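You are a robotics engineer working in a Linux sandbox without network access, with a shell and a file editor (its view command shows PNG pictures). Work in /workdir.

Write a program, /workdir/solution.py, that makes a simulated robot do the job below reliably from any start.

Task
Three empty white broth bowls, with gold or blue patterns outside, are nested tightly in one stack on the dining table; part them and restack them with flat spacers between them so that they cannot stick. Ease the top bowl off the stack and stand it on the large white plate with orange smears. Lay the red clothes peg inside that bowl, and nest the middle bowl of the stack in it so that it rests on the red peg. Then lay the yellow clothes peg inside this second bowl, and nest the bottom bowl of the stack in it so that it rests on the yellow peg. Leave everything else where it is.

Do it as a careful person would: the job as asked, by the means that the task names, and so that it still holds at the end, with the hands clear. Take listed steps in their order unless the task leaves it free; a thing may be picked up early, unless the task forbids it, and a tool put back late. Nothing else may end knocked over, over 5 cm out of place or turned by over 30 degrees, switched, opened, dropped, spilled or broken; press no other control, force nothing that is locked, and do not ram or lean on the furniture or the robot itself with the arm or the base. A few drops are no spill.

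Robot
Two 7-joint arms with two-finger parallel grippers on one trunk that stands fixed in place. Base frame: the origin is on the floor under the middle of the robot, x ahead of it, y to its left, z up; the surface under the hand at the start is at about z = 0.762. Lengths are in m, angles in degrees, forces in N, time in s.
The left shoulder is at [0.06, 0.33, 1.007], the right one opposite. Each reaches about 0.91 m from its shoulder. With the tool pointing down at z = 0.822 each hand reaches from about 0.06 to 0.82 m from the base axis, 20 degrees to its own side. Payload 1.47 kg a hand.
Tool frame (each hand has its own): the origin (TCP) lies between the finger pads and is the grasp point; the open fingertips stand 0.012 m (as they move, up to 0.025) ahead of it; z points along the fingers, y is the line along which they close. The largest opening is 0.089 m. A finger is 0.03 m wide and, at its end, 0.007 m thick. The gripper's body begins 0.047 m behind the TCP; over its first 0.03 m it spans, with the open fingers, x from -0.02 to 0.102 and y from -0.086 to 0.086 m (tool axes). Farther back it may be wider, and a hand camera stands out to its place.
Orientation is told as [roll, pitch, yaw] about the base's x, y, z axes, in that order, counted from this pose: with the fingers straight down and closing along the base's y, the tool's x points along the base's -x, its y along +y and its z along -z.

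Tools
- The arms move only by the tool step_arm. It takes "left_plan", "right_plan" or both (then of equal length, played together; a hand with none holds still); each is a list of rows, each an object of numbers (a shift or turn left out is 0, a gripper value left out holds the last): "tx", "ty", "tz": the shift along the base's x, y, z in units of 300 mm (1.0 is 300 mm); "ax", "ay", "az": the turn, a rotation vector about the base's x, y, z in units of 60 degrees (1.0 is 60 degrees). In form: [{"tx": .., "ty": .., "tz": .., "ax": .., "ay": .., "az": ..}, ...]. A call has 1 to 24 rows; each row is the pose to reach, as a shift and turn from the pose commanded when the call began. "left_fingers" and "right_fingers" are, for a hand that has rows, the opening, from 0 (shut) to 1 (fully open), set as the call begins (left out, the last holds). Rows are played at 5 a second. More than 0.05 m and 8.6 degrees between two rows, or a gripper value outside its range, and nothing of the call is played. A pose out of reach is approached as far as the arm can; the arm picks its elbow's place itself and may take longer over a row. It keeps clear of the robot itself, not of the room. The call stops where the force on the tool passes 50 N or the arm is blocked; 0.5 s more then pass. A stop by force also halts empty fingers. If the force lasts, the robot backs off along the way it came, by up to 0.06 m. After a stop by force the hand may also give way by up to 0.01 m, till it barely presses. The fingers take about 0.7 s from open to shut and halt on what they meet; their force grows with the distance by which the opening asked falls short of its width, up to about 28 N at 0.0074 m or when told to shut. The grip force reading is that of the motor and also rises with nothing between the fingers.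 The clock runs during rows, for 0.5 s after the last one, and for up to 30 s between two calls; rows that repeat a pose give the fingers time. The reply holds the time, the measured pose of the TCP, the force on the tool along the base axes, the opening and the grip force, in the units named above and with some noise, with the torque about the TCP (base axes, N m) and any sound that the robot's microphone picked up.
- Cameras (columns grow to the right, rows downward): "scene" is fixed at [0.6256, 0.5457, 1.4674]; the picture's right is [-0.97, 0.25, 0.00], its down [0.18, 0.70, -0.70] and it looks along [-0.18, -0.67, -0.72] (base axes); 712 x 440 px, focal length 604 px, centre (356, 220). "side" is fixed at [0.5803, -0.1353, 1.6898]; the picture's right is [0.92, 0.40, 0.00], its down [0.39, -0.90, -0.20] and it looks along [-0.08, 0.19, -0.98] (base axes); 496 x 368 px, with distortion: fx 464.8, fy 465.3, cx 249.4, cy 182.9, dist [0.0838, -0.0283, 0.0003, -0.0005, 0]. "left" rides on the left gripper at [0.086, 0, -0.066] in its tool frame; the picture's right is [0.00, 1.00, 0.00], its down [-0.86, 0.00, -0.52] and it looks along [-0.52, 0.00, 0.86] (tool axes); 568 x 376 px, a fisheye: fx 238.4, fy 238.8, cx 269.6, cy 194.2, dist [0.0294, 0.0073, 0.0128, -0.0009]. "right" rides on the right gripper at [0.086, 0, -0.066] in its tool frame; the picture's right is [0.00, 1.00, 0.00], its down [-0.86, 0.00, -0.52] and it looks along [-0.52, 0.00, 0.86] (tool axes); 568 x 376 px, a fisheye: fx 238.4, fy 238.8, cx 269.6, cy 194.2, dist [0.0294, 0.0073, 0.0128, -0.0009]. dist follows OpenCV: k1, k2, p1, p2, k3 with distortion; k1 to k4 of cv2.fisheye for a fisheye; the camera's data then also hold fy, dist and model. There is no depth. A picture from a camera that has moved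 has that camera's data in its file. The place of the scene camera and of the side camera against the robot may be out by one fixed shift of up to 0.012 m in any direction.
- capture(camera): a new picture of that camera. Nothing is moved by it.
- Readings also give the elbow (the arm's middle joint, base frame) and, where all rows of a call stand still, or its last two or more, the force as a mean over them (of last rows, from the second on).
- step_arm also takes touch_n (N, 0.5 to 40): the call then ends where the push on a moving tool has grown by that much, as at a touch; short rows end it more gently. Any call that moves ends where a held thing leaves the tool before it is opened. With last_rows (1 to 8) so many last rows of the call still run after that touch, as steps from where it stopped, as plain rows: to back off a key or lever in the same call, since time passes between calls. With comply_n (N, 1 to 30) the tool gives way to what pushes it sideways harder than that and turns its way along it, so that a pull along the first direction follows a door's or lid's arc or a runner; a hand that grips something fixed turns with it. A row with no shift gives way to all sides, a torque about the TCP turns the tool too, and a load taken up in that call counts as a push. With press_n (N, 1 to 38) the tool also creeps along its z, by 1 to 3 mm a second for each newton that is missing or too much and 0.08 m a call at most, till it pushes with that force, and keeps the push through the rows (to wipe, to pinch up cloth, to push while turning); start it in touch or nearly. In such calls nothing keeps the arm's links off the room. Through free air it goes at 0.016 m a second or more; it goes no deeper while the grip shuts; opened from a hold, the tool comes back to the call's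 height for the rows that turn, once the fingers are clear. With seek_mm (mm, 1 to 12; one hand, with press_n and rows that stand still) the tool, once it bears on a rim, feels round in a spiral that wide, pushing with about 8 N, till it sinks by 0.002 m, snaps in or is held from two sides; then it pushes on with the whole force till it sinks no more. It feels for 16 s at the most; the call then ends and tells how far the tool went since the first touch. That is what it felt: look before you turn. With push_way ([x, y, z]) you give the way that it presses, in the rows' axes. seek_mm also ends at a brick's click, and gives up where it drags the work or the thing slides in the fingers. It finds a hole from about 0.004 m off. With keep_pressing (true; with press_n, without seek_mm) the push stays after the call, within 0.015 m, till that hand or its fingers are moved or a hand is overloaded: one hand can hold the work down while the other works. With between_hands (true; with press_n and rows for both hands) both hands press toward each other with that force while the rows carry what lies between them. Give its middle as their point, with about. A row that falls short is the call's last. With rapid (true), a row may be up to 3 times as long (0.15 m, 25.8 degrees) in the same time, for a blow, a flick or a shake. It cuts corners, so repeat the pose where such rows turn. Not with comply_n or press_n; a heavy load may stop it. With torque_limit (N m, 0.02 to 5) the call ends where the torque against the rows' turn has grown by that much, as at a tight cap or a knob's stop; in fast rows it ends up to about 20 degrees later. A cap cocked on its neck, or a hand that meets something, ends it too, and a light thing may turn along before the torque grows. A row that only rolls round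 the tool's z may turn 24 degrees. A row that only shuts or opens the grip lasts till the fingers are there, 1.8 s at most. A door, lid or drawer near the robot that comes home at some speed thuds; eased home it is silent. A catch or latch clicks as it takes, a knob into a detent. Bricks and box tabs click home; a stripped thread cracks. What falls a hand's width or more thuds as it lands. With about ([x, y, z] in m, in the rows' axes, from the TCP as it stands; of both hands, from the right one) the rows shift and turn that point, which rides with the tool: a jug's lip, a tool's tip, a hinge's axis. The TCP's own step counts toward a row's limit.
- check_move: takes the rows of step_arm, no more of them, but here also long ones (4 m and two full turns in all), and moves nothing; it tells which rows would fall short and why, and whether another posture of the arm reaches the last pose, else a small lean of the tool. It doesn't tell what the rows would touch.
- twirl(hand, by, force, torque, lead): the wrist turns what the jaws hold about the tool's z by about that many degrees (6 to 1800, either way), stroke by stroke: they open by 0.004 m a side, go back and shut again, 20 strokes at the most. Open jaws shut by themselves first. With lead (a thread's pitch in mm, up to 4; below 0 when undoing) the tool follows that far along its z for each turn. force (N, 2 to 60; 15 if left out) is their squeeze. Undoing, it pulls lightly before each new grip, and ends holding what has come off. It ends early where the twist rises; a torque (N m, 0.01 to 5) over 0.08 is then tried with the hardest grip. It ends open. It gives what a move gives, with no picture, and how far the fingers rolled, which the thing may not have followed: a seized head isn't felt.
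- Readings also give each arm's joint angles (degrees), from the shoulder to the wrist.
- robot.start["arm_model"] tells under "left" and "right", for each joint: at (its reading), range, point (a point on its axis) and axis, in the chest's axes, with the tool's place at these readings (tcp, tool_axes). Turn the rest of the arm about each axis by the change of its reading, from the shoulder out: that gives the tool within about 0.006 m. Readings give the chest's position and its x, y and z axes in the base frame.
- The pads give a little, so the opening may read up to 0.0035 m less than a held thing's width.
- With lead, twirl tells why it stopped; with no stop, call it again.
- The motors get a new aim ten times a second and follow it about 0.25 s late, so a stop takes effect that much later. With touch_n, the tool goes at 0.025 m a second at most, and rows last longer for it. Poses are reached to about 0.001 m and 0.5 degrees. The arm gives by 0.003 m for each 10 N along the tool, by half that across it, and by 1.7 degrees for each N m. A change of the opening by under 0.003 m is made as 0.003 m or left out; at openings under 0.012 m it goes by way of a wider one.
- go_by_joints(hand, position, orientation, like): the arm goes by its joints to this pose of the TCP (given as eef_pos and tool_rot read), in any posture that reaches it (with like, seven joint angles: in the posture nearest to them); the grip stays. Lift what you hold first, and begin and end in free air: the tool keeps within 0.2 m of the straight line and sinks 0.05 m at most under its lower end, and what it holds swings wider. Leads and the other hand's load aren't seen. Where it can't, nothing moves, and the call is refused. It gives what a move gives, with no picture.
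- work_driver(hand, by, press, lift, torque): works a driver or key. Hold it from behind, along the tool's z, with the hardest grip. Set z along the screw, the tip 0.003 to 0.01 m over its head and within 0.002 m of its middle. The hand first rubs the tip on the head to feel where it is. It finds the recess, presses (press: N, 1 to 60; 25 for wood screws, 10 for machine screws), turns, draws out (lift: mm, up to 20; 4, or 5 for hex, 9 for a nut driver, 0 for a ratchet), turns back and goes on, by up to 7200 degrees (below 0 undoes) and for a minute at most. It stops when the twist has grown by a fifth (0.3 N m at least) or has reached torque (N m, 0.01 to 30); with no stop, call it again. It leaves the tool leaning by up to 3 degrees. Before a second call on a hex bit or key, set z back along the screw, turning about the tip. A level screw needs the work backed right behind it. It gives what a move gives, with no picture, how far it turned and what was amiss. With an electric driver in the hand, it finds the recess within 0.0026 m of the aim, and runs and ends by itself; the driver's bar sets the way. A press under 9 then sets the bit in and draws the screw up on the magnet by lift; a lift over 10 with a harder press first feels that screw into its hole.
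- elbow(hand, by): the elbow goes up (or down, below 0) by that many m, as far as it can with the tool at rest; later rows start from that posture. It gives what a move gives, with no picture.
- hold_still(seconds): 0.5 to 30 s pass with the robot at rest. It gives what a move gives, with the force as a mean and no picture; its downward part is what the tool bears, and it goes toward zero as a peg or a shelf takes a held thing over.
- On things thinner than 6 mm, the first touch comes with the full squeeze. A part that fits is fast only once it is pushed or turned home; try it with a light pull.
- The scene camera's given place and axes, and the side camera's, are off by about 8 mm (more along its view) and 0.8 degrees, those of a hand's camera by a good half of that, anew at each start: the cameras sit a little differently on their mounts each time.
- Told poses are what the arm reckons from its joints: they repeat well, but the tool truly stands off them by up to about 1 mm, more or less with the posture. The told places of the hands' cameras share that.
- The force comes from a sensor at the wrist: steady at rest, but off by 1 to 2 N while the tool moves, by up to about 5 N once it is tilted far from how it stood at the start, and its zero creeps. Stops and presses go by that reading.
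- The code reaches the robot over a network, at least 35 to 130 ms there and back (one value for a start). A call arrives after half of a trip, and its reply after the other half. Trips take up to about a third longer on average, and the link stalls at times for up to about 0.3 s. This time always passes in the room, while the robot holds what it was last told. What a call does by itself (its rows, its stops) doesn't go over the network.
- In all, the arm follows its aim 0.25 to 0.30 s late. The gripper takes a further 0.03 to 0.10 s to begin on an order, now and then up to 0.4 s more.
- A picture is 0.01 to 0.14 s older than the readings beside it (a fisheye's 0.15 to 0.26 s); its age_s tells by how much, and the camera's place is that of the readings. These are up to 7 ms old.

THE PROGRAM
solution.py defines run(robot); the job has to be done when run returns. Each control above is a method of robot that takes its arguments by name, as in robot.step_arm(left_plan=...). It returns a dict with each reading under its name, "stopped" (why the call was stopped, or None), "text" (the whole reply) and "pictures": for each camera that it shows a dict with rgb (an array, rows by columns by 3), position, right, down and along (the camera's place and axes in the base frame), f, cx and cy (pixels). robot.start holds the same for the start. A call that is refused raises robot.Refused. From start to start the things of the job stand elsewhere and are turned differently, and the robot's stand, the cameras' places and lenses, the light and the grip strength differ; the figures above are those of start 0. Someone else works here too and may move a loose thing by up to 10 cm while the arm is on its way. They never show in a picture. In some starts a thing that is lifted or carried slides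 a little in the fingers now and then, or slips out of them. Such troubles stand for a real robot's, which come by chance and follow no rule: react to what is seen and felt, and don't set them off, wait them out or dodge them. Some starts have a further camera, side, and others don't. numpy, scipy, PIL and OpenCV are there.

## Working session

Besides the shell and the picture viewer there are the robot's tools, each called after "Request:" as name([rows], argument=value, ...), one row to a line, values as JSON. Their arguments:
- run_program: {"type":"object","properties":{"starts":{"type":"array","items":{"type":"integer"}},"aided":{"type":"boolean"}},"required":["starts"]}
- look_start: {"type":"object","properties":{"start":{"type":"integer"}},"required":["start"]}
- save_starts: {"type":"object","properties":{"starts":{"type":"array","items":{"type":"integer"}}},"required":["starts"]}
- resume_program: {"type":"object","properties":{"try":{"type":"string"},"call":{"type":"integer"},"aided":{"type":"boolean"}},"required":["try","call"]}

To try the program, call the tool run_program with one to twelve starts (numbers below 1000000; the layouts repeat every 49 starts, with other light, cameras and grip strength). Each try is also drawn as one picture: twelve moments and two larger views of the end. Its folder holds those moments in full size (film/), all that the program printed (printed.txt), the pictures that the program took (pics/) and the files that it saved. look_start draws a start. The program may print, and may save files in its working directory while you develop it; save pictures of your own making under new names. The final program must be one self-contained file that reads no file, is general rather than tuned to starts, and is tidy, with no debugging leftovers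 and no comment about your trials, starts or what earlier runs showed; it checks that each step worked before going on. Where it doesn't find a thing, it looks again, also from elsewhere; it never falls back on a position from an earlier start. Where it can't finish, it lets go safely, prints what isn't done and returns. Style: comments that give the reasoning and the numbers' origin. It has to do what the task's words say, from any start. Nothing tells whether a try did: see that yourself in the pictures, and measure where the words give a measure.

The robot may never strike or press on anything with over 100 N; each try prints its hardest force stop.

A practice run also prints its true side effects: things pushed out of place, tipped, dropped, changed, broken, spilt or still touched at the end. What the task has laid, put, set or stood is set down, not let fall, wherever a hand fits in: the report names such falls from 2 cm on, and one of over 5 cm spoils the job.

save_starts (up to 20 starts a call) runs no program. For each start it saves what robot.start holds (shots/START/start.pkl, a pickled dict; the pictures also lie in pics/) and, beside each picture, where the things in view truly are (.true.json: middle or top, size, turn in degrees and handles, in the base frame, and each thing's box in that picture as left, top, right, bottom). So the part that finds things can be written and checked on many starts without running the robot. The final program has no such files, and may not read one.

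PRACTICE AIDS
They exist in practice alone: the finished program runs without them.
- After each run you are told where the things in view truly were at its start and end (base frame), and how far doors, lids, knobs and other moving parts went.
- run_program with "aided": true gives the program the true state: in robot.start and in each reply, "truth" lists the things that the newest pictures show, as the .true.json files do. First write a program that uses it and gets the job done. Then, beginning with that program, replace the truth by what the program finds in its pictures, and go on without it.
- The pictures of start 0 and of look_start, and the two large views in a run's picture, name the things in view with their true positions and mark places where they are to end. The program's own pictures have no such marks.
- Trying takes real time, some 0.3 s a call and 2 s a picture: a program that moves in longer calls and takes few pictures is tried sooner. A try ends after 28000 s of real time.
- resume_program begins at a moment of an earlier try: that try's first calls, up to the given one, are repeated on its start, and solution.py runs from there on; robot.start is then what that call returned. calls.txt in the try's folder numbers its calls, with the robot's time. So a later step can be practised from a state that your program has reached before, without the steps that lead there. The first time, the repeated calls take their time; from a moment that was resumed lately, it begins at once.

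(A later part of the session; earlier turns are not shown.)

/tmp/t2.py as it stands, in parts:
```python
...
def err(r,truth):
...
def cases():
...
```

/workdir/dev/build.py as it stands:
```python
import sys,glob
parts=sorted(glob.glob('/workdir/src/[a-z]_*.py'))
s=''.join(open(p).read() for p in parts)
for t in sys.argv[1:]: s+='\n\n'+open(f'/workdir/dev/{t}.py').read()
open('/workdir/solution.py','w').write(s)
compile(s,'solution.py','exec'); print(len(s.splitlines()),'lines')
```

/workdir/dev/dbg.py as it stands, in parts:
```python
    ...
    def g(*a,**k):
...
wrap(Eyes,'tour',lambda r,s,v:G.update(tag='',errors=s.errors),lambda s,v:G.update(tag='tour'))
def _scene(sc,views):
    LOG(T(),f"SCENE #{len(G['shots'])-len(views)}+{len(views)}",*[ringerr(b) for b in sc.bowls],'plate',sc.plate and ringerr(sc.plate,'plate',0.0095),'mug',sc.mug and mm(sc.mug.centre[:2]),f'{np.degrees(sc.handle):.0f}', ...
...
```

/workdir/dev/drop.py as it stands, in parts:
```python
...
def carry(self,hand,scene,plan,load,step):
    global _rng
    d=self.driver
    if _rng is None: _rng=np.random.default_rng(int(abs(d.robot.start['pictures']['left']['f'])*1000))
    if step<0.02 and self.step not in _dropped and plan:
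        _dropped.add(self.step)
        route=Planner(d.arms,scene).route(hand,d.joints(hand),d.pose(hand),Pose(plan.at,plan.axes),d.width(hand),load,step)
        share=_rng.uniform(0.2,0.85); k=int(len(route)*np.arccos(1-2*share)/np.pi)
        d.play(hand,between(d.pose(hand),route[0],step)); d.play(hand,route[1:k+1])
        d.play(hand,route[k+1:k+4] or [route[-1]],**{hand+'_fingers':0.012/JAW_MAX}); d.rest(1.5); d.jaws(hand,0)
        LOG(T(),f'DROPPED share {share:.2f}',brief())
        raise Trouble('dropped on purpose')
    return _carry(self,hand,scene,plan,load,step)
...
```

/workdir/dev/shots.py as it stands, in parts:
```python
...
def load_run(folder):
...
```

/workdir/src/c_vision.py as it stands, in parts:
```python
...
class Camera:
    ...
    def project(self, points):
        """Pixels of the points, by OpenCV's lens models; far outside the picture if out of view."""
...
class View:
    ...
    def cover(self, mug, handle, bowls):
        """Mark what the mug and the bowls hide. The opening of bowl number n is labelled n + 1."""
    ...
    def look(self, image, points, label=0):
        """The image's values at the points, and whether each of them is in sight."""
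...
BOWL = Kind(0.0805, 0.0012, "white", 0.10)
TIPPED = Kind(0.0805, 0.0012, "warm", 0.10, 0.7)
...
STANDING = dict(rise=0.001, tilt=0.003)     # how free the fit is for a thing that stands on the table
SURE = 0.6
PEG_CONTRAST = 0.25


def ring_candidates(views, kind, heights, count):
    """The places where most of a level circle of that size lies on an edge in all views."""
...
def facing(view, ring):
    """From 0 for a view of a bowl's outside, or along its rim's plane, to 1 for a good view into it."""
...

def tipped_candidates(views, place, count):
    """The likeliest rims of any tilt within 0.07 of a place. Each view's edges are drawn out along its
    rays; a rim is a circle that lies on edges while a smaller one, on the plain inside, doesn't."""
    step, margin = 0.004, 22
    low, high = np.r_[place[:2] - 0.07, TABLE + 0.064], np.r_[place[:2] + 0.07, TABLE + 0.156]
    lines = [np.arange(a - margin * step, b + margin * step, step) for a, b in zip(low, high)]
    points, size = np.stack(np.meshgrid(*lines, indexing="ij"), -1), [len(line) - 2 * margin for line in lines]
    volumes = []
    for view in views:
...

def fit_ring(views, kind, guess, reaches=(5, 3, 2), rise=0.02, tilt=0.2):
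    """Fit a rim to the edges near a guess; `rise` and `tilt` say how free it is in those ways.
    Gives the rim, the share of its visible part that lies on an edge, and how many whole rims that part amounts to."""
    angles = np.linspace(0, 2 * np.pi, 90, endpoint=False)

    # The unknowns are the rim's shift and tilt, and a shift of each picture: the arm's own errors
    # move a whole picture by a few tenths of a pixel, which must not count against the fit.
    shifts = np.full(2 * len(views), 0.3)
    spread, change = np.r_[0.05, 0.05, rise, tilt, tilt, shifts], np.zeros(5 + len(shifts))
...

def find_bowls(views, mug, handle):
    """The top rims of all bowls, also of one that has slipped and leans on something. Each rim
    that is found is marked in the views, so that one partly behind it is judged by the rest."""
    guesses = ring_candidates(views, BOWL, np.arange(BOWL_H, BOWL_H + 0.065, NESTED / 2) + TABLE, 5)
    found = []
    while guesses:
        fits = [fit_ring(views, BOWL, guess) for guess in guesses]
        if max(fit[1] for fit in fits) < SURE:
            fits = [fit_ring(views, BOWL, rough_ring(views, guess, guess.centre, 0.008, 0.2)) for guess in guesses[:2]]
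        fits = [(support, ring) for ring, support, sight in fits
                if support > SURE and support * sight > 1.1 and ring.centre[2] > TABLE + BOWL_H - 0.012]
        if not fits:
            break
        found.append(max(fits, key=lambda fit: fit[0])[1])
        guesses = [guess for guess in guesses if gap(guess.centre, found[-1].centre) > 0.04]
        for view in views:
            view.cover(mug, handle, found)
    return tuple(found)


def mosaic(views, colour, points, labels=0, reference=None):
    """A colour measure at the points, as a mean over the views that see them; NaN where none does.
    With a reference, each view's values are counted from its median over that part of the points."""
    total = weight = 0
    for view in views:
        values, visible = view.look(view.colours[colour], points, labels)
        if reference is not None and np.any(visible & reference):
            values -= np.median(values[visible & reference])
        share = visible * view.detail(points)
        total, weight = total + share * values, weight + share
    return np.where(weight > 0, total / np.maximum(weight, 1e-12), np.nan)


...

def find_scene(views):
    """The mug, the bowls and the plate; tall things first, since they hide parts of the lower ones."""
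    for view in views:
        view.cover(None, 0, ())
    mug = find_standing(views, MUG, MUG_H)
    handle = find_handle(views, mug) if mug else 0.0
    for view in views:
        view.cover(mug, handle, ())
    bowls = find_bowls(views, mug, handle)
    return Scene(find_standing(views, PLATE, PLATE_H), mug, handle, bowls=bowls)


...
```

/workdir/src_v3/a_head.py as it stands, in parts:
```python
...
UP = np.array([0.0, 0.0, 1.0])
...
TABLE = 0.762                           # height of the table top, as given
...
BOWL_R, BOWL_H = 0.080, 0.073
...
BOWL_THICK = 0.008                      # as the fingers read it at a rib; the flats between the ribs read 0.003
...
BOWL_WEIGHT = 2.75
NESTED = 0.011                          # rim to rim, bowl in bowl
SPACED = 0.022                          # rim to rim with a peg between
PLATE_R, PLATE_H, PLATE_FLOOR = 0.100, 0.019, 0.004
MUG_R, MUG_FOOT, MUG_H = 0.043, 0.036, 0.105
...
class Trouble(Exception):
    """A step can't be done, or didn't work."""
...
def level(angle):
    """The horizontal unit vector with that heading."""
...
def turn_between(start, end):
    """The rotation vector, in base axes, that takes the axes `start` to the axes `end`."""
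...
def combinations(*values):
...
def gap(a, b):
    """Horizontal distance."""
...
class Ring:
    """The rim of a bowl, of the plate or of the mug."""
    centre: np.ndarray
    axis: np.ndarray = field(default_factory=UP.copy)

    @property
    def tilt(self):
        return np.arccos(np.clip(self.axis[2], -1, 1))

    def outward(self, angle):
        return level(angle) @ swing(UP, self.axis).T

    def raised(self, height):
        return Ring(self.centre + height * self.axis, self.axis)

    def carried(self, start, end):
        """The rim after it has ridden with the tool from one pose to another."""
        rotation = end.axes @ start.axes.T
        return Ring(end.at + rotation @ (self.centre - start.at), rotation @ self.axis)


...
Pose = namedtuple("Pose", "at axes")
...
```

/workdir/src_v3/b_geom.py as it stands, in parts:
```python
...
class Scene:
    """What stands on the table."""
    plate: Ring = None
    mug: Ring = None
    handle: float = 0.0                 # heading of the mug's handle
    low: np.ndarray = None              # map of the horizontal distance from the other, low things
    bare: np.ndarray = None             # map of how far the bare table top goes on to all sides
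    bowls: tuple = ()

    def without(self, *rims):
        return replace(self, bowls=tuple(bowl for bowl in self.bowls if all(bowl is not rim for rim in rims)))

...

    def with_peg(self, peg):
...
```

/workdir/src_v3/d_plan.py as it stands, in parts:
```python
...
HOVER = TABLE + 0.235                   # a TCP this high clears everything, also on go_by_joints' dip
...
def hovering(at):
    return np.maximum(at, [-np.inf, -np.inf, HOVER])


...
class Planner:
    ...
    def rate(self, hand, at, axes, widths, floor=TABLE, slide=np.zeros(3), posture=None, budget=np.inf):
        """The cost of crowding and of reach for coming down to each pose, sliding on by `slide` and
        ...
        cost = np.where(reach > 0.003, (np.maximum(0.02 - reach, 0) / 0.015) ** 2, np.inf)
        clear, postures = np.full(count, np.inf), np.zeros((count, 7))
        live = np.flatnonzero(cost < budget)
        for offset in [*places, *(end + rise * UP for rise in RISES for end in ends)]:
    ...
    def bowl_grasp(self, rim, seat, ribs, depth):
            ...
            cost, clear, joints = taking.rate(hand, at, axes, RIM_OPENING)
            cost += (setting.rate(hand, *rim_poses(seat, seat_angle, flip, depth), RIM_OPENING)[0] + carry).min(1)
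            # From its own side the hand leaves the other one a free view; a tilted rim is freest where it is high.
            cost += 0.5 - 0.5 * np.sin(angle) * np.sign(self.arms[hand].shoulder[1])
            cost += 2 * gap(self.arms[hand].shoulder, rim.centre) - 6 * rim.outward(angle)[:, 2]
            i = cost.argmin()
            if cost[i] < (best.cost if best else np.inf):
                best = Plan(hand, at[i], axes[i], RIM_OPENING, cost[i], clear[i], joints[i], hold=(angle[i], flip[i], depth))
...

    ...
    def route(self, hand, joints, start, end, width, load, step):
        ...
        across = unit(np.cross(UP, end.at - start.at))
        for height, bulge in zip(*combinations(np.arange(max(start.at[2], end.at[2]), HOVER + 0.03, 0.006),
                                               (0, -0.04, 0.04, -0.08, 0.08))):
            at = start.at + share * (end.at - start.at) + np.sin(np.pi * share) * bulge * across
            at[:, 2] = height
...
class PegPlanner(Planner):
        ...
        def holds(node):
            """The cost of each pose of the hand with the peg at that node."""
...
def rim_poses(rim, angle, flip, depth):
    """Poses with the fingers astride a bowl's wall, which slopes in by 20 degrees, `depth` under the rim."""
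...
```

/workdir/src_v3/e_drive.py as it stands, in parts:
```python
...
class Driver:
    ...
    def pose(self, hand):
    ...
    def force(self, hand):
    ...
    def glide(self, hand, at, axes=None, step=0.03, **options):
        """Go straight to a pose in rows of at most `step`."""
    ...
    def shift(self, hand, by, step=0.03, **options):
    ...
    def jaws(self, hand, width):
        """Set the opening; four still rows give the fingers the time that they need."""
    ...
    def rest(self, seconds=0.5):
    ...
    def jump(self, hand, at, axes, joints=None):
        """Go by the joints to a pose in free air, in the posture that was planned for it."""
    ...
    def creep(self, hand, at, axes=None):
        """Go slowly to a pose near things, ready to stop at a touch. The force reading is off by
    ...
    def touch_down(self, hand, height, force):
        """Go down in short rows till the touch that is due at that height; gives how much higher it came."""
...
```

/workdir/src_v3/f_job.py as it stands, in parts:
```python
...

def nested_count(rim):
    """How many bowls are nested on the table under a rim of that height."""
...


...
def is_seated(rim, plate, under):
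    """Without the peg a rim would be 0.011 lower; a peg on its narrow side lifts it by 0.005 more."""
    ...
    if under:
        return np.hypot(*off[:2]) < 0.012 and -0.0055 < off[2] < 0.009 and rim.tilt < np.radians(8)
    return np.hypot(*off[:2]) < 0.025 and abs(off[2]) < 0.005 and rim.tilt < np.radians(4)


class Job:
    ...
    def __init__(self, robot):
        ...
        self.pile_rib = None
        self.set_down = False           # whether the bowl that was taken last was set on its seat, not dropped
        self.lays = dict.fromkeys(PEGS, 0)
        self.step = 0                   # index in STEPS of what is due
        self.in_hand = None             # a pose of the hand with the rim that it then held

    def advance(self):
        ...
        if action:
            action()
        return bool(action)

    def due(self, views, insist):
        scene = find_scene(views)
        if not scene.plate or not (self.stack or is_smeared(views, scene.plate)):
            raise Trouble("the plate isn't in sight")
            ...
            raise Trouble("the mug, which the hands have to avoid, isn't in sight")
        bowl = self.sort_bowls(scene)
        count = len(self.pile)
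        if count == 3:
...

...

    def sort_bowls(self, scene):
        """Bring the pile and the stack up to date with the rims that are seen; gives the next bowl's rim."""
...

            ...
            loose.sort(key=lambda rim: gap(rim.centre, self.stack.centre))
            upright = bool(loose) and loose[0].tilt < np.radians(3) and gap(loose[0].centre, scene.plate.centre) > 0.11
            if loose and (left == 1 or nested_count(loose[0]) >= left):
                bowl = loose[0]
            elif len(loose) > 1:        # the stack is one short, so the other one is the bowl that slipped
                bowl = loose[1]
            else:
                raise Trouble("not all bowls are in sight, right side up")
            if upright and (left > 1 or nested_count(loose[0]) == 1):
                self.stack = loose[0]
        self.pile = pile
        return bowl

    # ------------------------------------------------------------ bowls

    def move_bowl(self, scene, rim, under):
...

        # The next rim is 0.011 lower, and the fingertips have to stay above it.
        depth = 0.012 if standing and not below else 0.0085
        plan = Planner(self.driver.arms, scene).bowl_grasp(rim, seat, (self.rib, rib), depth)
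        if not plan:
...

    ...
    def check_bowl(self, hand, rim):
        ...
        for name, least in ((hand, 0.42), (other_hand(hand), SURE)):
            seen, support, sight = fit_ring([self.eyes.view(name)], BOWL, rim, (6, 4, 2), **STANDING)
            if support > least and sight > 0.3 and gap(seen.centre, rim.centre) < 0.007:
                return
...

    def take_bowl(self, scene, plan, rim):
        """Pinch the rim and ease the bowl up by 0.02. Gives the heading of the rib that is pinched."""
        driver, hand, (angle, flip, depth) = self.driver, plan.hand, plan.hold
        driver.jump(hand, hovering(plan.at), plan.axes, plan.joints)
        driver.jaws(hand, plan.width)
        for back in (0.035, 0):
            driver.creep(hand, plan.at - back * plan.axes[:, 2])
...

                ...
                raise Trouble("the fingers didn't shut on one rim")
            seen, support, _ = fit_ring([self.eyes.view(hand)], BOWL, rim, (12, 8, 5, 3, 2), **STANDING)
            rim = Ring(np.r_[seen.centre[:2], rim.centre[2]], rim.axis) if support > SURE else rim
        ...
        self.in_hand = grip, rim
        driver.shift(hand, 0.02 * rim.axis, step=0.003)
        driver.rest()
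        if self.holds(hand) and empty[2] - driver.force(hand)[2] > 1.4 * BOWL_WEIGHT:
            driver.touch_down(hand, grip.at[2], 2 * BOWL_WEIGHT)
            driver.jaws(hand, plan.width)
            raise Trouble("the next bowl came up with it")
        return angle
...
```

```bash
cd /workdir && python - <<'E'
p='src/c_vision.py'; s=open(p).read()
a=s.index('def tipped_candidates'); b=s.index('def fit_ring')
s=s[:a]+'''def tipped_candidates(views, place):
    """The likely rims of any tilt within 0.1 of a place. Each view's edges are drawn out along its rays;
    a rim is a circle that lies on edges while a smaller one, on the plain inside, doesn't."""
    step, margin = 0.004, 21
    low, high = np.r_[place[:2] - 0.1, TABLE + 0.064], np.r_[place[:2] + 0.1, TABLE + 0.156]
    lines = [np.arange(a - margin * step, b + margin * step, step) for a, b in zip(low, high)]
    points, size = np.stack(np.meshgrid(*lines, indexing="ij"), -1), [len(line) - 2 * margin for line in lines]
    volumes = np.zeros((len(views), 2, *points.shape[:3]), np.float32)
    for view, volume in zip(views, volumes):
        slopes = np.hypot(*np.gradient(cv2.GaussianBlur(np.log(view.rgb + 20), (0, 0), 1.0), axis=(0, 1)))
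        edges, visible = view.look(np.minimum(slopes.max(-1) / 0.03, 1), points)
        volume[:] = edges * visible, visible
    best, axes = np.zeros(size), np.tile(UP, (*size, 1))
    for tilt in np.radians(np.arange(12, 70, 6)):
        for heading in np.linspace(0, 2 * np.pi, int(60 * np.sin(tilt)), endpoint=False):
            ring = Ring((low + high) / 2, np.cos(tilt) * UP + np.sin(tilt) * level(heading))
            volume = np.tensordot(np.float32([facing(view, ring) for view in views]), volumes, 1)
            out = ring.outward(np.linspace(0, 2 * np.pi, 40, endpoint=False))
            outer, inner = (sum(volume[:, i:i + size[0], j:j + size[1], k:k + size[2]]
                                for i, j, k in margin + np.rint(radius / step * out).astype(int))
                            for radius in (BOWL_R, 0.8 * BOWL_R))
            score = outer[0] / (outer[1] + len(out)) - (inner[0] + 0.2 * len(out)) / (inner[1] + len(out))
            axes[score > best], best = ring.axis, np.maximum(score, best)
    found = []
    while best.max() > 0.28 and len(found) < 5:
        index = np.unravel_index(best.argmax(), size)
        found.append(Ring(low + step * np.array(index), axes[index])); found[-1].score=best.max()
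        best[tuple(slice(max(i - 3, 0), i + 4) for i in index)] = 0
    return found


'''+s[b:]
a=s.index('def find_bowls'); b=s.index('def mosaic')
s=s[:a]+'''def find_bowls(views, mug, handle, sites):
    """The top rims of all bowls; round the sites also those of bowls that have slipped and lie askew. Each
    rim that is found is marked in the views, so that one partly behind it is judged by the rest."""
    found = []
    for kind in (TIPPED, BOWL, TIPPED):
        guesses = (ring_candidates(views, BOWL, np.arange(BOWL_H, BOWL_H + 0.065, NESTED / 2) + TABLE, 5)
                   if kind is BOWL else [guess for site in sites for guess in tipped_candidates(views, site)])
        while True:
            fits = [fit_ring(views, kind, guess, (6, 4, 3, 2) if kind is TIPPED else (5, 3, 2)) for guess in guesses
                    if all(gap(guess.centre, rim.centre) > 0.02 for rim in found)]
            fits = [(support, ring) for ring, support, sight in fits
                    if support > SURE and support * sight > 1.1 and ring.centre[2] > TABLE + BOWL_H - 0.012
                    and (kind is BOWL or ring.tilt > ASKEW)]
            if not fits:
                break
            found.append(max(fits, key=lambda fit: fit[0])[1])
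            for view in views:
                view.cover(mug, handle, found)
    return tuple(found)


'''+s[b:]
s=s.replace('def find_scene(views):','def find_scene(views, sites=()):').replace('find_bowls(views, mug, handle)\n','find_bowls(views, mug, handle, sites)\n')
s=s.replace('SURE = 0.6\n','SURE = 0.6\nASKEW = np.radians(8)\n')
open(p,'w').write(s)
E
cat > /tmp/t9.py <<'E'
import sys,re; sys.path.insert(0,'/workdir/dev'); sys.path.insert(0,'/tmp')
import shots,vis
from shots import *
from t2 import cases,err
_f=vis.fit_ring; L=[]
def fit(views,kind,g,*a,**k):
    r=_f(views,kind,g,*a,**k)
    if kind is TIPPED: L.append(f"{g.score:.2f} s{r[1]:.2f} v{r[2]:.1f} {err(r[0],views[-1].truth)}")
    return r
vis.fit_ring=fit
part=int(sys.argv[1])
for i,(run,first,B) in enumerate(cases()):
    if i%2!=part: continue
    D,view,n=load_run(run); N=11 if f'#{first}+11' in open(run+'/log.txt').read() else 6
    views=[view(k) for k in range(first,first+N)]; L.clear()
    t0=view(0).truth; places=[t['centre'] for t in t0 if t['name']=='broth bowl'][:1]+[t['centre'] for t in t0 if t['name']=='plate'][:1]
    t=time.time(); sc=find_scene(views,np.linspace(*places,3))
    bad=sorted({l for l in L if int(l.split()[3][:-2])>10},key=lambda l:-float(l.split()[1][1:]))[:2]
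    print(run[-11:],first,N,[b[3] for b in B],f'{time.time()-t:.0f}s',[err(r,views[-1].truth) for r in sc.bowls],bool(sc.plate),'FALSE',bad,flush=True)
E
export OMP_NUM_THREADS=1 OPENBLAS_NUM_THREADS=1; (timeout 575 python /tmp/t9.py 0 > /tmp/o0 2>&1 &  timeout 575 python /tmp/t9.py 1 > /tmp/o1 2>&1; wait); cat /tmp/o0 /tmp/o1
```

```text
/020_start0 9 11 ['50', '1', '0'] 59s ['2mm t49/50'] True FALSE ['0.44 s0.53 v1.2 46mm t36/50', '0.39 s0.52 v0.8 43mm t48/50']
020_start15 38 6 ['0', '15', '49'] 44s ['2mm t15/15', '2mm t0/0'] True FALSE ['0.30 s0.54 v4.3 20mm t18/15', '0.31 s0.51 v4.3 19mm t18/15']
020_start18 18 6 ['19', '1', '0'] 47s ['4mm t17/19', '10mm t49/19'] True FALSE ['0.31 s0.38 v2.1 32mm t14/19', '0.31 s0.35 v4.0 20mm t21/19']
020_start18 70 6 ['0', '10', '56'] 42s ['2mm t11/10', '2mm t2/0'] True FALSE ['0.41 s0.58 v1.0 12mm t13/10', '0.30 s0.46 v3.9 28mm t18/10']
/020_start2 38 6 ['0', '12', '49'] 43s ['2mm t12/12', '2mm t0/0'] True FALSE ['0.32 s0.49 v4.8 19mm t16/12', '0.32 s0.47 v4.7 18mm t24/12']
020_start28 9 6 ['0', '43', '46'] 45s ['1mm t43/43', '1mm t0/0'] True FALSE ['0.33 s0.60 v4.3 11mm t9/0', '0.32 s0.53 v3.6 16mm t17/0']
020_start28 58 6 ['0', '32', '49'] 44s ['8mm t35/32', '1mm t1/0'] True FALSE ['0.32 s0.58 v1.5 29mm t46/32', '0.30 s0.49 v4.0 24mm t24/32']
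/020_start3 9 11 ['51', '1', '0'] 57s ['1mm t50/51'] True FALSE ['0.39 s0.54 v1.2 41mm t49/51', '0.39 s0.44 v1.7 51mm t42/51']
020_start36 9 11 ['41', '1', '0'] 57s ['0mm t41/41'] True FALSE ['0.42 s0.59 v0.9 32mm t53/41', '0.35 s0.39 v2.2 27mm t27/41']
/020_start7 9 11 ['39', '1', '0'] 59s ['2mm t40/39'] True FALSE ['0.40 s0.59 v1.6 32mm t43/1', '0.31 s0.53 v1.0 38mm t46/1']
018_start47 29 6 ['0', '23', '0'] 41s ['2mm t23/23', '567mm t1/0', '1mm t0/0'] True FALSE ['0.29 s0.60 v1.6 11mm t20/23', '0.35 s0.45 v0.7 29mm t73/0']
020_start13 9 11 ['39', '0', '0'] 60s ['2mm t39/39'] True FALSE ['0.36 s0.57 v1.7 34mm t39/0', '0.29 s0.37 v4.6 35mm t35/0']
020_start15 68 6 ['0', '19', '9'] 42s ['1mm t9/9', '5mm t12/19'] True FALSE ['0.30 s0.46 v0.6 45mm t35/19', '0.32 s0.42 v0.4 67mm t34/9']
020_start18 58 6 ['0', '10', '56'] 48s ['2mm t11/10', '2mm t2/0'] True FALSE ['0.29 s0.47 v3.9 29mm t19/10', '0.31 s0.44 v3.9 28mm t19/10']
020_start18 101 11 ['0', '6', '56'] 57s ['2mm t56/56'] True FALSE ['0.40 s0.47 v0.5 46mm t66/56', '0.44 s0.37 v1.4 34mm t45/56']
/020_start2 67 11 ['0', '8', '39'] 59s ['1mm t39/39', '2mm t8/8'] True FALSE ['0.33 s0.56 v3.9 12mm t44/39', '0.32 s0.54 v0.8 32mm t48/39']
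020_start28 48 6 ['0', '33', '49'] 44s ['7mm t37/33', '2mm t0/0'] True FALSE ['0.37 s0.82 v0.6 12mm t40/49', '0.29 s0.68 v0.3 12mm t31/33']
020_start28 80 6 ['0', '27', '45'] 43s ['7mm t29/27', '1mm t0/0'] True FALSE ['0.40 s0.45 v1.4 16mm t25/0', '0.37 s0.40 v1.2 14mm t13/0']
020_start34 9 11 ['38', '1', '0'] 56s ['1mm t38/38'] True FALSE ['0.30 s0.61 v0.8 36mm t50/38', '0.35 s0.43 v1.2 29mm t40/38']
020_start41 9 11 ['32', '1', '0'] 58s ['1mm t31/32'] True FALSE ['0.41 s0.72 v0.9 33mm t44/32', '0.42 s0.56 v2.1 15mm t28/32']
/020_start8 9 11 ['39', '1', '0'] 55s ['3mm t39/39'] True FALSE ['0.34 s0.49 v1.7 45mm t42/1', '0.38 s0.42 v1.8 42mm t38/1']
019_start35 41 6 ['0', '20', '0'] 42s ['2mm t19/20', '2mm t0/0', '13mm t37/20'] True FALSE ['0.36 s0.92 v1.3 13mm t37/20', '0.38 s0.69 v0.8 11mm t66/20']
```

```bash
cd /workdir && for s in 2 15 18; do echo == $s; awk '/DROPPED/{n++} n==2' runs/020_start$s/log.txt | grep -v "fit #\|red e\|yellow e" | cut -c1-190 | sed 's/P\[.*//' | head -24; done
```

```text
== 2
 266 DROPPED share 0.24 B[616,113,802]t0y-86 B[609,-43,818]t12y-96 B[601,-89,811]t49y-80 
 266 TROUBLE dropped on purpose | B[616,113,802]t0y-86 B[609,-43,818]t12y-96 B[601,-89,811]t49y-80 
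 292 SCENE #38+6 e[0.5,0.9,-1.1]t0.2/0 e[0.7,1.0,-2.0]t10.6/12 plate e[1.6,0.3,0.5]t0.0/0 mug [751,225] 279 | B[616,113,802]t0y-86 B[609,-43,818]t12y-96 B[601,-89,811]t49y-80 
 292 MOVE BOWL step 2
       plan l c0.5 cl17 lean12 w27 at[572,20,880] 126.0 -1 0.0085
 317   shut 0.0071 [-0.3 -0.1 -0.3]
 321   taken w 0.0071 F [-0.4 -0.1 -2. ] rib 126.0
       to l c0.0 cl24 lean19 w27 at[569,179,872]
 326   carried z 0.9477 w 0.0071 B[616,113,802]t0y-86 B[617,114,899]t1y-94 B[590,-126,798]t0y-88 
 338   touch 0.0 F [-0.2 -0.2 -2. ] w 0.0071
 366 SCENE #50+6 e[1.3,0.0,-0.9]t0.3/0 e[0.3,0.6,-1.7]t0.6/1 plate e[1.6,0.2,0.5]t0.0/0 mug [751,225] 279 | B[616,113,802]t0y-86 B[617,114,825]t1y-94 B[590,-126,798]t0y-88 
 366 MOVE PEG step 3
       pinch l c0.1 cl19 lean4 w36 at[477,10,788] h360 l4 a0
 391   touch 0.8 F [-0.4  0.2  0.2] w 0.0355
 394   shut 0.0139 [0.1 0.  0.1]
 394   taken w 0.0139 B[616,113,802]t0y-86 B[617,114,825]t1y-94 B[590,-126,798]t0y-88 
       to l c0.2 cl16 lean4 w24 at[616,116,826]
 398   carried z 0.9035 w 0.0139 B[616,113,802]t0y-86 B[617,114,825]t1y-94 B[590,-126,798]t0y-88 
       overhang 0.5 true 1.4
 406   touch 4.0 F [-0.6 -0.3  0.4] w 0.0139
 434 SCENE #58+6 e[1.4,0.1,-0.9]t0.3/0 e[0.6,0.6,-1.8]t0.5/1 plate e[1.7,0.3,0.5]t0.0/0 mug [752,225] 279 | B[616,113,802]t0y-86 B[617,114,825]t1y-94 B[590,-126,798]t0y-88 
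 434 MOVE BOWL step 4
       plan r c1.1 cl24 lean20 w27 at[591,-206,847] -90.0 1 0.012
 460   shut 0.0077 [-0.5 -0.3  0.1]
== 15
 276 DROPPED share 0.24 B[564,163,802]t0y-93 B[565,11,819]t15y-98 B[556,-39,811]t49y-82 
 276 TROUBLE dropped on purpose | B[564,163,802]t0y-93 B[565,11,819]t15y-98 B[556,-39,811]t49y-82 
 301 SCENE #38+6 e[0.9,2.0,-0.5]t0.2/0 e[1.2,1.2,-1.4]t15.0/15 plate e[1.8,1.1,0.5]t0.0/0 mug [702,276] 279 | B[564,163,802]t0y-93 B[565,11,819]t15y-98 B[556,-39,811]t49y-82 
 301 MOVE BOWL step 2
       plan l c-0.2 cl24 lean5 w27 at[528,66,889] 126.0 -1 0.0085
 326   shut 0.0064 [ 0.1 -0.1 -0.1]
 332   shut 0.0076 [-0.4  0.8 -0.1]
 335   taken w 0.0076 F [-0.1 -0.3 -2.2] rib 118.0
       to l c0.0 cl24 lean19 w27 at[517,231,876]
 342   carried z 0.9619 w 0.0076 B[564,163,802]t0y-93 B[566,165,910]t0y-92 B[545,-75,798]t0y-90 
 354   touch -1.0 F [-0.2 -0.5 -0.6] w 0.0076
 382 SCENE #51+6 e[1.1,1.5,-0.5]t1.4/2 e[0.5,0.7,-1.0]t0.2/0 plate e[1.6,1.0,0.5]t0.0/0 mug [702,276] 279 | B[564,163,802]t0y-93 B[565,165,824]t2y-92 B[545,-75,798]t0y-90 
 382 MOVE PEG step 3
       pinch l c0.2 cl19 lean12 w36 at[422,23,790] h313 l12 a7
 405   touch 0.7 F [-0.3 -0.4  0.8] w 0.0356
 408   shut 0.014 [0.  0.  0.1]
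 408   taken w 0.014 B[564,163,802]t0y-93 B[565,165,824]t2y-92 B[545,-75,798]t0y-90 
       to l c0.1 cl16 lean12 w24 at[568,165,828]
 412   carried z 0.911 w 0.014 B[564,163,802]t0y-93 B[565,165,824]t2y-92 B[545,-75,798]t0y-90 
       overhang 2.0 true 1.8
 420   touch 2.9 F [-0.3 -0.3  0.9] w 0.014
 449 SCENE #59+6 e[1.3,1.4,-0.5]t1.0/1 e[0.7,0.7,-1.1]t0.3/0 plate e[1.7,1.2,0.5]t0.0/0 mug [702,276] 279 | B[564,163,802]t0y-93 B[565,165,824]t1y-91 B[545,-75,798]t0y-90 
 449 MOVE BOWL step 4
       plan r c1.1 cl24 lean20 w27 at[546,-155,847] -90.0 1 0.012
== 18
 414 DROPPED share 0.24 B[562,119,802]t0y-108 B[544,-29,814]t10y-102 B[541,-81,815]t56y-120 
 414 TROUBLE dropped on purpose | B[562,119,802]t0y-108 B[544,-29,814]t10y-102 B[541,-81,815]t56y-120 
 440 SCENE #58+6 e[1.6,-0.0,-0.5]t1.2/0 e[3.0,0.8,0.9]t8.1/10 plate e[2.2,-0.6,0.5]t0.0/0 mug [701,223] 279 | B[562,119,802]t0y-108 B[544,-29,814]t10y-102 B[541,-81,815]t56y-120 
 440 MOVE BOWL step 2
       plan r c1.0 cl24 lean20 w27 at[565,-107,868] -72.0 1 0.0085
 457   ! right [564,-118,916] [ 0.  -0.4  1.5] stopped in row 5 (right hand): the force on the tool changed by as much as was asked; the commanded  [] B[562,119,802]t0y-108 B[544,-29,814]t10
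 457 TROUBLE the right hand didn't get where it was sent (stopped in row 5 (right hand): the force on the tool changed by as much as was asked; the commanded pose now lies on the row's line,
 484 SCENE #64+6 e[1.5,-0.2,-0.7]t1.5/0 e[3.1,0.7,1.2]t8.0/10 plate e[2.1,-0.7,0.5]t0.0/0 mug [701,223] 279 | B[562,119,802]t0y-108 B[544,-29,814]t10y-102 B[541,-81,815]t56y-119 
 484 MOVE BOWL step 2
       plan r c1.0 cl24 lean20 w27 at[565,-107,868] -72.0 1 0.0085
 502   ! right [564,-118,916] [ 0.  -0.5  1.5] stopped in row 5 (right hand): the force on the tool changed by as much as was asked; the commanded  [] B[562,119,802]t0y-108 B[544,-29,814]t10
 502 TROUBLE the right hand didn't get where it was sent (stopped in row 5 (right hand): the force on the tool changed by as much as was asked; the commanded pose now lies on the row's line,
 528 SCENE #70+6 e[1.6,-0.0,-0.8]t1.6/0 e[2.5,0.3,0.2]t10.3/10 plate e[2.2,-0.7,0.5]t0.0/0 mug [701,223] 280 | B[562,119,802]t0y-108 B[543,-29,814]t10y-102 B[541,-81,815]t56y-119 
 528 MOVE BOWL step 2
       plan l c0.8 cl20 lean12 w27 at[602,18,878] 36.0 -1 0.0085
 554   shut 0.0063 [-0.1 -1.  -0.1]
 561   shut 0.003 [-1.1 -0.2  0.2]
 569   shut 0.0078 [ 1.3 -0.8  0.4]
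 572   taken w 0.0078 F [ 0.2 -0.5 -2.9] rib 46.0
       to l c0.2 cl24 lean22 w27 at[591,201,878]
 580   carried z 0.9618 w 0.0081 B[562,122,802]t0y-108 B[567,122,905]t3y-73 B[543,-125,798]t0y-105 
 591   touch 3.2 F [-0.2 -0.1 -3.2] w 0.0081
 624 SCENE #84+6 e[2.2,-0.9,-0.0]t0.6/0 e[1.2,-0.2,-0.9]t4.7/6 plate e[2.4,-0.4,0.5]t0.0/0 mug [701,223] 279 | B[562,122,802]t0y-108 B[563,120,823]t6y-72 B[543,-125,798]t0y-105 
 624 MOVE PEG step 3
```

```bash
cd /workdir && cat > /tmp/t1.py <<'E'
import sys; sys.path.insert(0,'/workdir/dev')
from shots import *
rows=[]
for r,first,c in (('020_start2',38,(0.605,-0.06,0.83)),('020_start18',58,(0.542,-0.05,0.83)),('020_start15',68,(0.56,0.13,0.86))):
    D,view,n=load_run('runs/'+r)
    row=[]
    for k in range(first,first+6):
        v=view(k); p=v.camera.project(np.array(c)).astype(int)
        im=cv2.copyMakeBorder(np.ascontiguousarray(v.raw),200,200,200,200,cv2.BORDER_CONSTANT)
        row.append(cv2.resize(im[p[1]+200-110:p[1]+200+110,p[0]+200-110:p[0]+200+110],(240,240),interpolation=cv2.INTER_CUBIC))
    rows.append(np.hstack(row))
cv2.imwrite('/tmp/m.png',np.vstack(rows)[...,::-1])
E
python /tmp/t1.py
```

```text
(no output)
```

View /tmp/m.png

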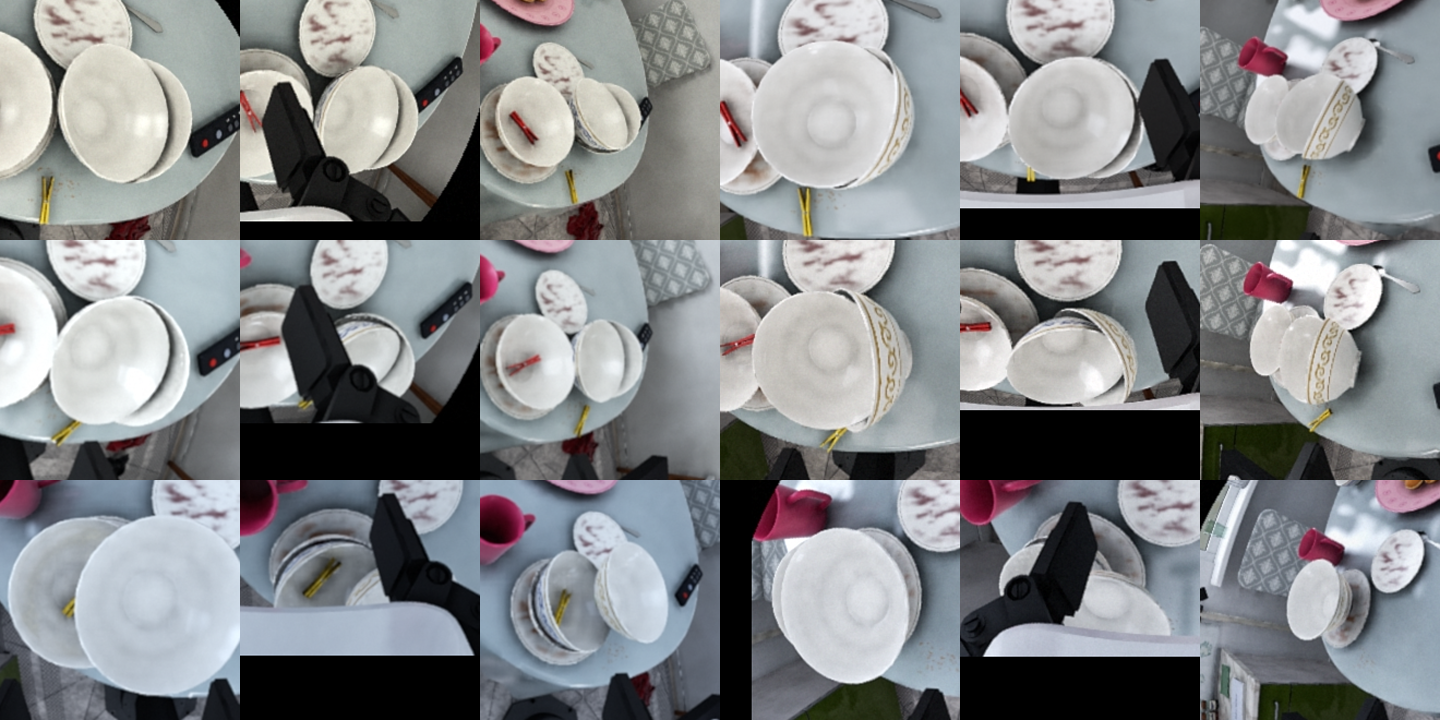

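```bash
cd /workdir && python - <<'E'
def sub(p,*pairs):
    s=open(p).read()
    for a,b in pairs:
        assert s.count(a)==1,(p,a,s.count(a))
        s=s.replace(a,b)
    open(p,'w').write(s)
s=open('src/c_vision.py').read()
a=s.index('def find_bowls'); b=s.index('def mosaic')
s=s[:a]+'''def find_bowls(views, mug, handle, sites):
    """The top rims of all bowls; round the sites also those of bowls that have slipped and lie askew. Each
    rim that is found is marked in the views, so that one partly behind it is judged by the rest."""
    found = []
    for kind, reaches, least in ((TIPPED, (6, 4, 3, 2), 1.6), (BOWL, (5, 3, 2), 1.1)):
        guesses = (ring_candidates(views, BOWL, np.arange(BOWL_H, BOWL_H + 0.065, NESTED / 2) + TABLE, 5)
                   if kind is BOWL else [guess for site in sites for guess in tipped_candidates(views, site)])
        while True:
            fits = [fit_ring(views, kind, guess, reaches) for guess in guesses
                    if all(gap(guess.centre, rim.centre) > 0.04 for rim in found)]
            fits = [(support, ring) for ring, support, sight in fits
                    if support > SURE and support * sight > least and ring.centre[2] > TABLE + BOWL_H - 0.012
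                    and (kind is BOWL or ring.askew)]
            if not fits:
                break
            found.append(max(fits, key=lambda fit: fit[0])[1])
            for view in views:
                view.cover(mug, handle, found)
    return tuple(found)


'''+s[b:]
open('src/c_vision.py','w').write(s)
sub('src/c_vision.py',('ASKEW = np.radians(8)\n',''),('; found[-1].score=best.max()',''))
sub('src/a_head.py',('''    def outward(self, angle):''','''    @property
    def askew(self):
        return self.tilt > ASKEW

    def outward(self, angle):'''),
('''    def carried(self, start''','''    def lifted(self):
        """The rim made level 0.02 over its highest point. A bowl is nearly a half sphere about its
        rim's middle, so it turns there without pushing on what it lies in."""
        return Ring(self.centre + (0.02 + BOWL_R * np.sin(self.tilt)) * UP)

    def carried(self, start'''),
('''PLATE_R, PLATE_H,''','''ASKEW = np.radians(8)                   # a bowl that leans more than this is not seated
PLATE_R, PLATE_H,'''),
('''0.002


FAR =''','''0.002
FAR ='''))
sub('src/b_geom.py',('''    bowls: tuple = ()
''','''    bowls: tuple = ()
    tried: tuple = ()                   # poses of the hand that have come to nothing
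'''))
sub('src/d_plan.py',('''    return np.maximum(at, [-np.inf, -np.inf, HOVER])''','''    return np.maximum(at + 0.07 * UP, [-np.inf, -np.inf, HOVER])'''),
('''        clear, postures = np.full(count, np.inf), np.zeros((count, 7))
''','''        for pose in self.scene.tried:   # something that wasn't seen may be in the way there
            apart = np.hstack([(at - pose.at) / 0.05, turn_between(pose.axes, axes) / np.radians(45)])
            cost += 3 * np.exp(-np.sum(apart ** 2, 1))
        clear, postures = np.full(count, np.inf), np.zeros((count, 7))
'''),
('''            cost += (setting.rate(''','''            if rim.askew:
                cost += taking.rate(hand, *rim_poses(rim.lifted(), angle, flip, depth), BOWL_THICK)[0]
            cost += (setting.rate('''),
('''            cost += 2 * gap(self.arms[hand].shoulder, rim.centre) - 6 * rim.outward(angle)[:, 2]
''','''            cost += 2 * gap(self.arms[hand].shoulder, rim.centre)
            cost -= 4 * rim.outward(angle)[:, 2] / np.sin(max(rim.tilt, ASKEW))
'''),
('''        for height, bulge in zip(*combinations(np.arange(max(start.at[2], end.at[2]), HOVER + 0.03, 0.006),
                                               (0, -0.04, 0.04, -0.08, 0.08))):
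''','''        heights = np.arange(max(start.at[2], end.at[2]), hovering(start.at)[2] + 0.03, 0.006)
        for height, bulge in zip(*combinations(heights, (0, -0.04, 0.04, -0.08, 0.08))):
'''))
sub('src/f_job.py',
('''        self.in_hand = None ''','''        self.way = ()                   # places along the bowls' way, near which one that slips comes to lie
        self.tried = []                 # grasps that were begun since the last step that worked
        self.in_hand = None '''),
('''            action()
''','''            action()
        self.tried.clear()
'''),
('''        scene = find_scene(views)
''','''        scene = replace(find_scene(views, () if insist else self.way), tried=tuple(self.tried))
'''),
('''        bowl = self.sort_bowls(scene)
''','''        if insist and any(rim.askew for rim in scene.bowls):
            raise Trouble("a bowl lies askew")
        bowl = self.sort_bowls(scene)
'''),
('''            upright = bool(loose) and loose[0].tilt < np.radians(3) and gap(loose[0].centre, scene.plate.centre) > 0.11
            if loose and (left == 1 or nested_count(loose[0]) >= left):
                bowl = loose[0]
            elif len(loose) > 1:        # the stack is one short, so the other one is the bowl that slipped
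                bowl = loose[1]
            else:
                raise Trouble("not all bowls are in sight, right side up")
            if upright and (left > 1 or nested_count(loose[0]) == 1):
                self.stack = loose[0]
''','''            standing = (loose and loose[0].tilt < np.radians(3) and nested_count(loose[0]) <= left
                        and gap(loose[0].centre, scene.plate.centre) > 0.11)
            if not loose or standing and nested_count(loose[0]) + len(loose) <= left:
                raise Trouble("not all bowls are in sight")

            # Of bowls that lie apart, the one that was on its way is farthest from where the stack stood.
            bowl = loose[0] if standing and nested_count(loose[0]) == left else loose[:left][-1]
            self.stack = loose[0] if standing else self.stack
'''),
('''        # The next rim is 0.011 lower, and the fingertips have to stay above it.
        depth = 0.012 if standing and not below else 0.0085
''','''        # In the stack the next rim is 0.011 lower, and the fingertips have to stay above it.
        depth = 0.0085 if nested_count(rim) > 1 and not rim.askew else 0.012
'''),
('''        self.set_down = False
        felt =''','''        self.set_down, self.way = False, np.linspace(home.centre, scene.plate.centre, 3)
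        felt ='''),
('''            seen, support, sight = fit_ring([self.eyes.view(name)], BOWL, rim, (6, 4, 2), **STANDING)
''','''            seen, support, sight = fit_ring([self.eyes.view(name)], kind_of(rim), rim, (6, 4, 2), **STANDING)
'''),
('''fit_ring([self.eyes.view(hand)], BOWL, rim, (12, 8, 5, 3, 2), **STANDING)''','''fit_ring([self.eyes.view(hand)], kind_of(rim), rim, (12, 8, 5, 3, 2), **STANDING)'''),
('''def nested_count(rim):''','''def kind_of(rim):
    return TIPPED if rim.askew else BOWL


def nested_count(rim):'''),
('''        """Pinch the rim and ease the bowl up by 0.02. Gives the heading of the rib that is pinched."""
        driver, hand, (angle, flip, depth) = self.driver, plan.hand, plan.hold
        driver.jump(hand, hovering(plan.at), plan.axes, plan.joints)
        driver.jaws(hand, plan.width)
''','''        """Pinch the rim and ease the bowl up. Gives the heading of the rib that is pinched."""
        driver, hand, (angle, flip, depth) = self.driver, plan.hand, plan.hold
        self.hover(plan)
'''),
('''        driver.shift(hand, 0.02 * rim.axis, step=0.003)
        driver.rest()
        if self.holds(hand) and empty[2] - driver.force(hand)[2] > 1.4 * BOWL_WEIGHT:
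            driver.touch_down(hand, grip.at[2], 2 * BOWL_WEIGHT)
            driver.jaws(hand, plan.width)
            raise''','''        driver.shift(hand, 0.02 * UP, step=0.003)
        if rim.askew and self.holds(hand):
            driver.glide(hand, *rim_poses(rim.lifted(), angle, flip, depth), step=0.003)
        driver.rest()
        if self.holds(hand) and empty[2] - driver.force(hand)[2] > 1.4 * BOWL_WEIGHT:
            raise'''),
('''        driver.jump(hand, hovering(plan.at), plan.axes, plan.joints)
        driver.jaws(hand, plan.width)
        driver.creep(hand, np.r_''','''        self.hover(plan)
        driver.creep(hand, np.r_'''),
('''    # ------------------------------------------------------------ bowls
''','''    def hover(self, plan):
        """Bring the hand over the planned grasp, with the planned opening."""
        self.tried.append(Pose(plan.at, plan.axes))
        self.driver.jump(plan.hand, hovering(plan.at), plan.axes, plan.joints)
        self.driver.jaws(plan.hand, plan.width)

    # ------------------------------------------------------------ bowls
'''),
('rim.tilt < np.radians(8)','not rim.askew'))
# drop harness: seeded by the pictures, so that each start has its own shares
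sub('dev/drop.py',("int(abs(d.robot.start['pictures']['left']['f'])*1000)","int(d.robot.start['pictures']['left']['rgb'].astype(int).sum())"),("_rng.uniform(0.2,0.85)","_rng.uniform(0.08,0.95)"))
sub('dev/dbg.py',('def _scene(sc,views):','def _scene(sc,views,*a):'),('if kind is BOWL else','if kind in (BOWL,TIPPED) else'))
E
python dev/build.py dbg drop; sed -n '/def sort_bowls/,/def hover/p' src/f_job.py
```

```text
1892 lines
    def sort_bowls(self, scene):
        """Bring the pile and the stack up to date with the rims that are seen; gives the next bowl's rim."""
        if not self.stack:
            stacks = [rim for rim in scene.bowls if nested_count(rim) == 3]
            if not stacks:
                raise Trouble("the stack of three bowls isn't in sight")
            self.stack = min(stacks, key=lambda rim: gap(rim.centre, scene.plate.centre))
            self.strangers = [rim for rim in scene.bowls if rim is not self.stack]
        loose = [rim for rim in scene.bowls if all(gap(rim.centre, other.centre) > 0.02 for other in self.strangers)]

        pile = []
        for rim in sorted((rim for rim in loose if gap(rim.centre, scene.plate.centre) < 0.06), key=lambda rim: rim.centre[2]):
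            pile = [old for old in pile or self.pile if old.centre[2] < rim.centre[2] - 0.006]
            known = self.pile[len(pile):]
            if (known and abs(rim.centre[2] - known[0].centre[2]) < 0.004 and gap(rim.centre, scene.plate.centre) < 0.035
                    or self.set_down and is_seated(rim, scene.plate, pile[-1] if pile else None)):
                pile.append(rim)
                loose.remove(rim)

        left, bowl = 3 - len(pile), None
        if left:
            loose.sort(key=lambda rim: gap(rim.centre, self.stack.centre))
            standing = (loose and loose[0].tilt < np.radians(3) and nested_count(loose[0]) <= left
                        and gap(loose[0].centre, scene.plate.centre) > 0.11)
            if not loose or standing and nested_count(loose[0]) + len(loose) <= left:
                raise Trouble("not all bowls are in sight")

            # Of bowls that lie apart, the one that was on its way is farthest from where the stack stood.
            bowl = loose[0] if standing and nested_count(loose[0]) == left else loose[:left][-1]
            self.stack = loose[0] if standing else self.stack
        self.pile = pile
        return bowl

    def hover(self, plan):
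```

```bash
cd /workdir && python - <<'E'
p='src/f_job.py'; s=open(p).read()
a=s.index('        pile = []\n'); b=s.index('        left, bowl = 3')
s=s[:a]+'''        # A rim over the plate hides the bowls under it, which are taken to be as they were.
        pile, over_plate = [], [rim for rim in loose if gap(rim.centre, scene.plate.centre) < 0.06]
        for rim in sorted(over_plate, key=lambda rim: rim.centre[2]):
            pile = [old for old in pile or self.pile if old.centre[2] < rim.centre[2] - 0.006]
            known = any(abs(rim.centre[2] - old.centre[2]) < 0.004 for old in self.pile)
            if (known and not rim.askew and gap(rim.centre, scene.plate.centre) < 0.035
                    or self.set_down and is_seated(rim, scene.plate, pile[-1] if pile else None)):
                pile.append(rim)
                loose.remove(rim)

'''+s[b:]
open(p,'w').write(s)
E
python dev/build.py dbg drop
```

```text
1893 lines
```

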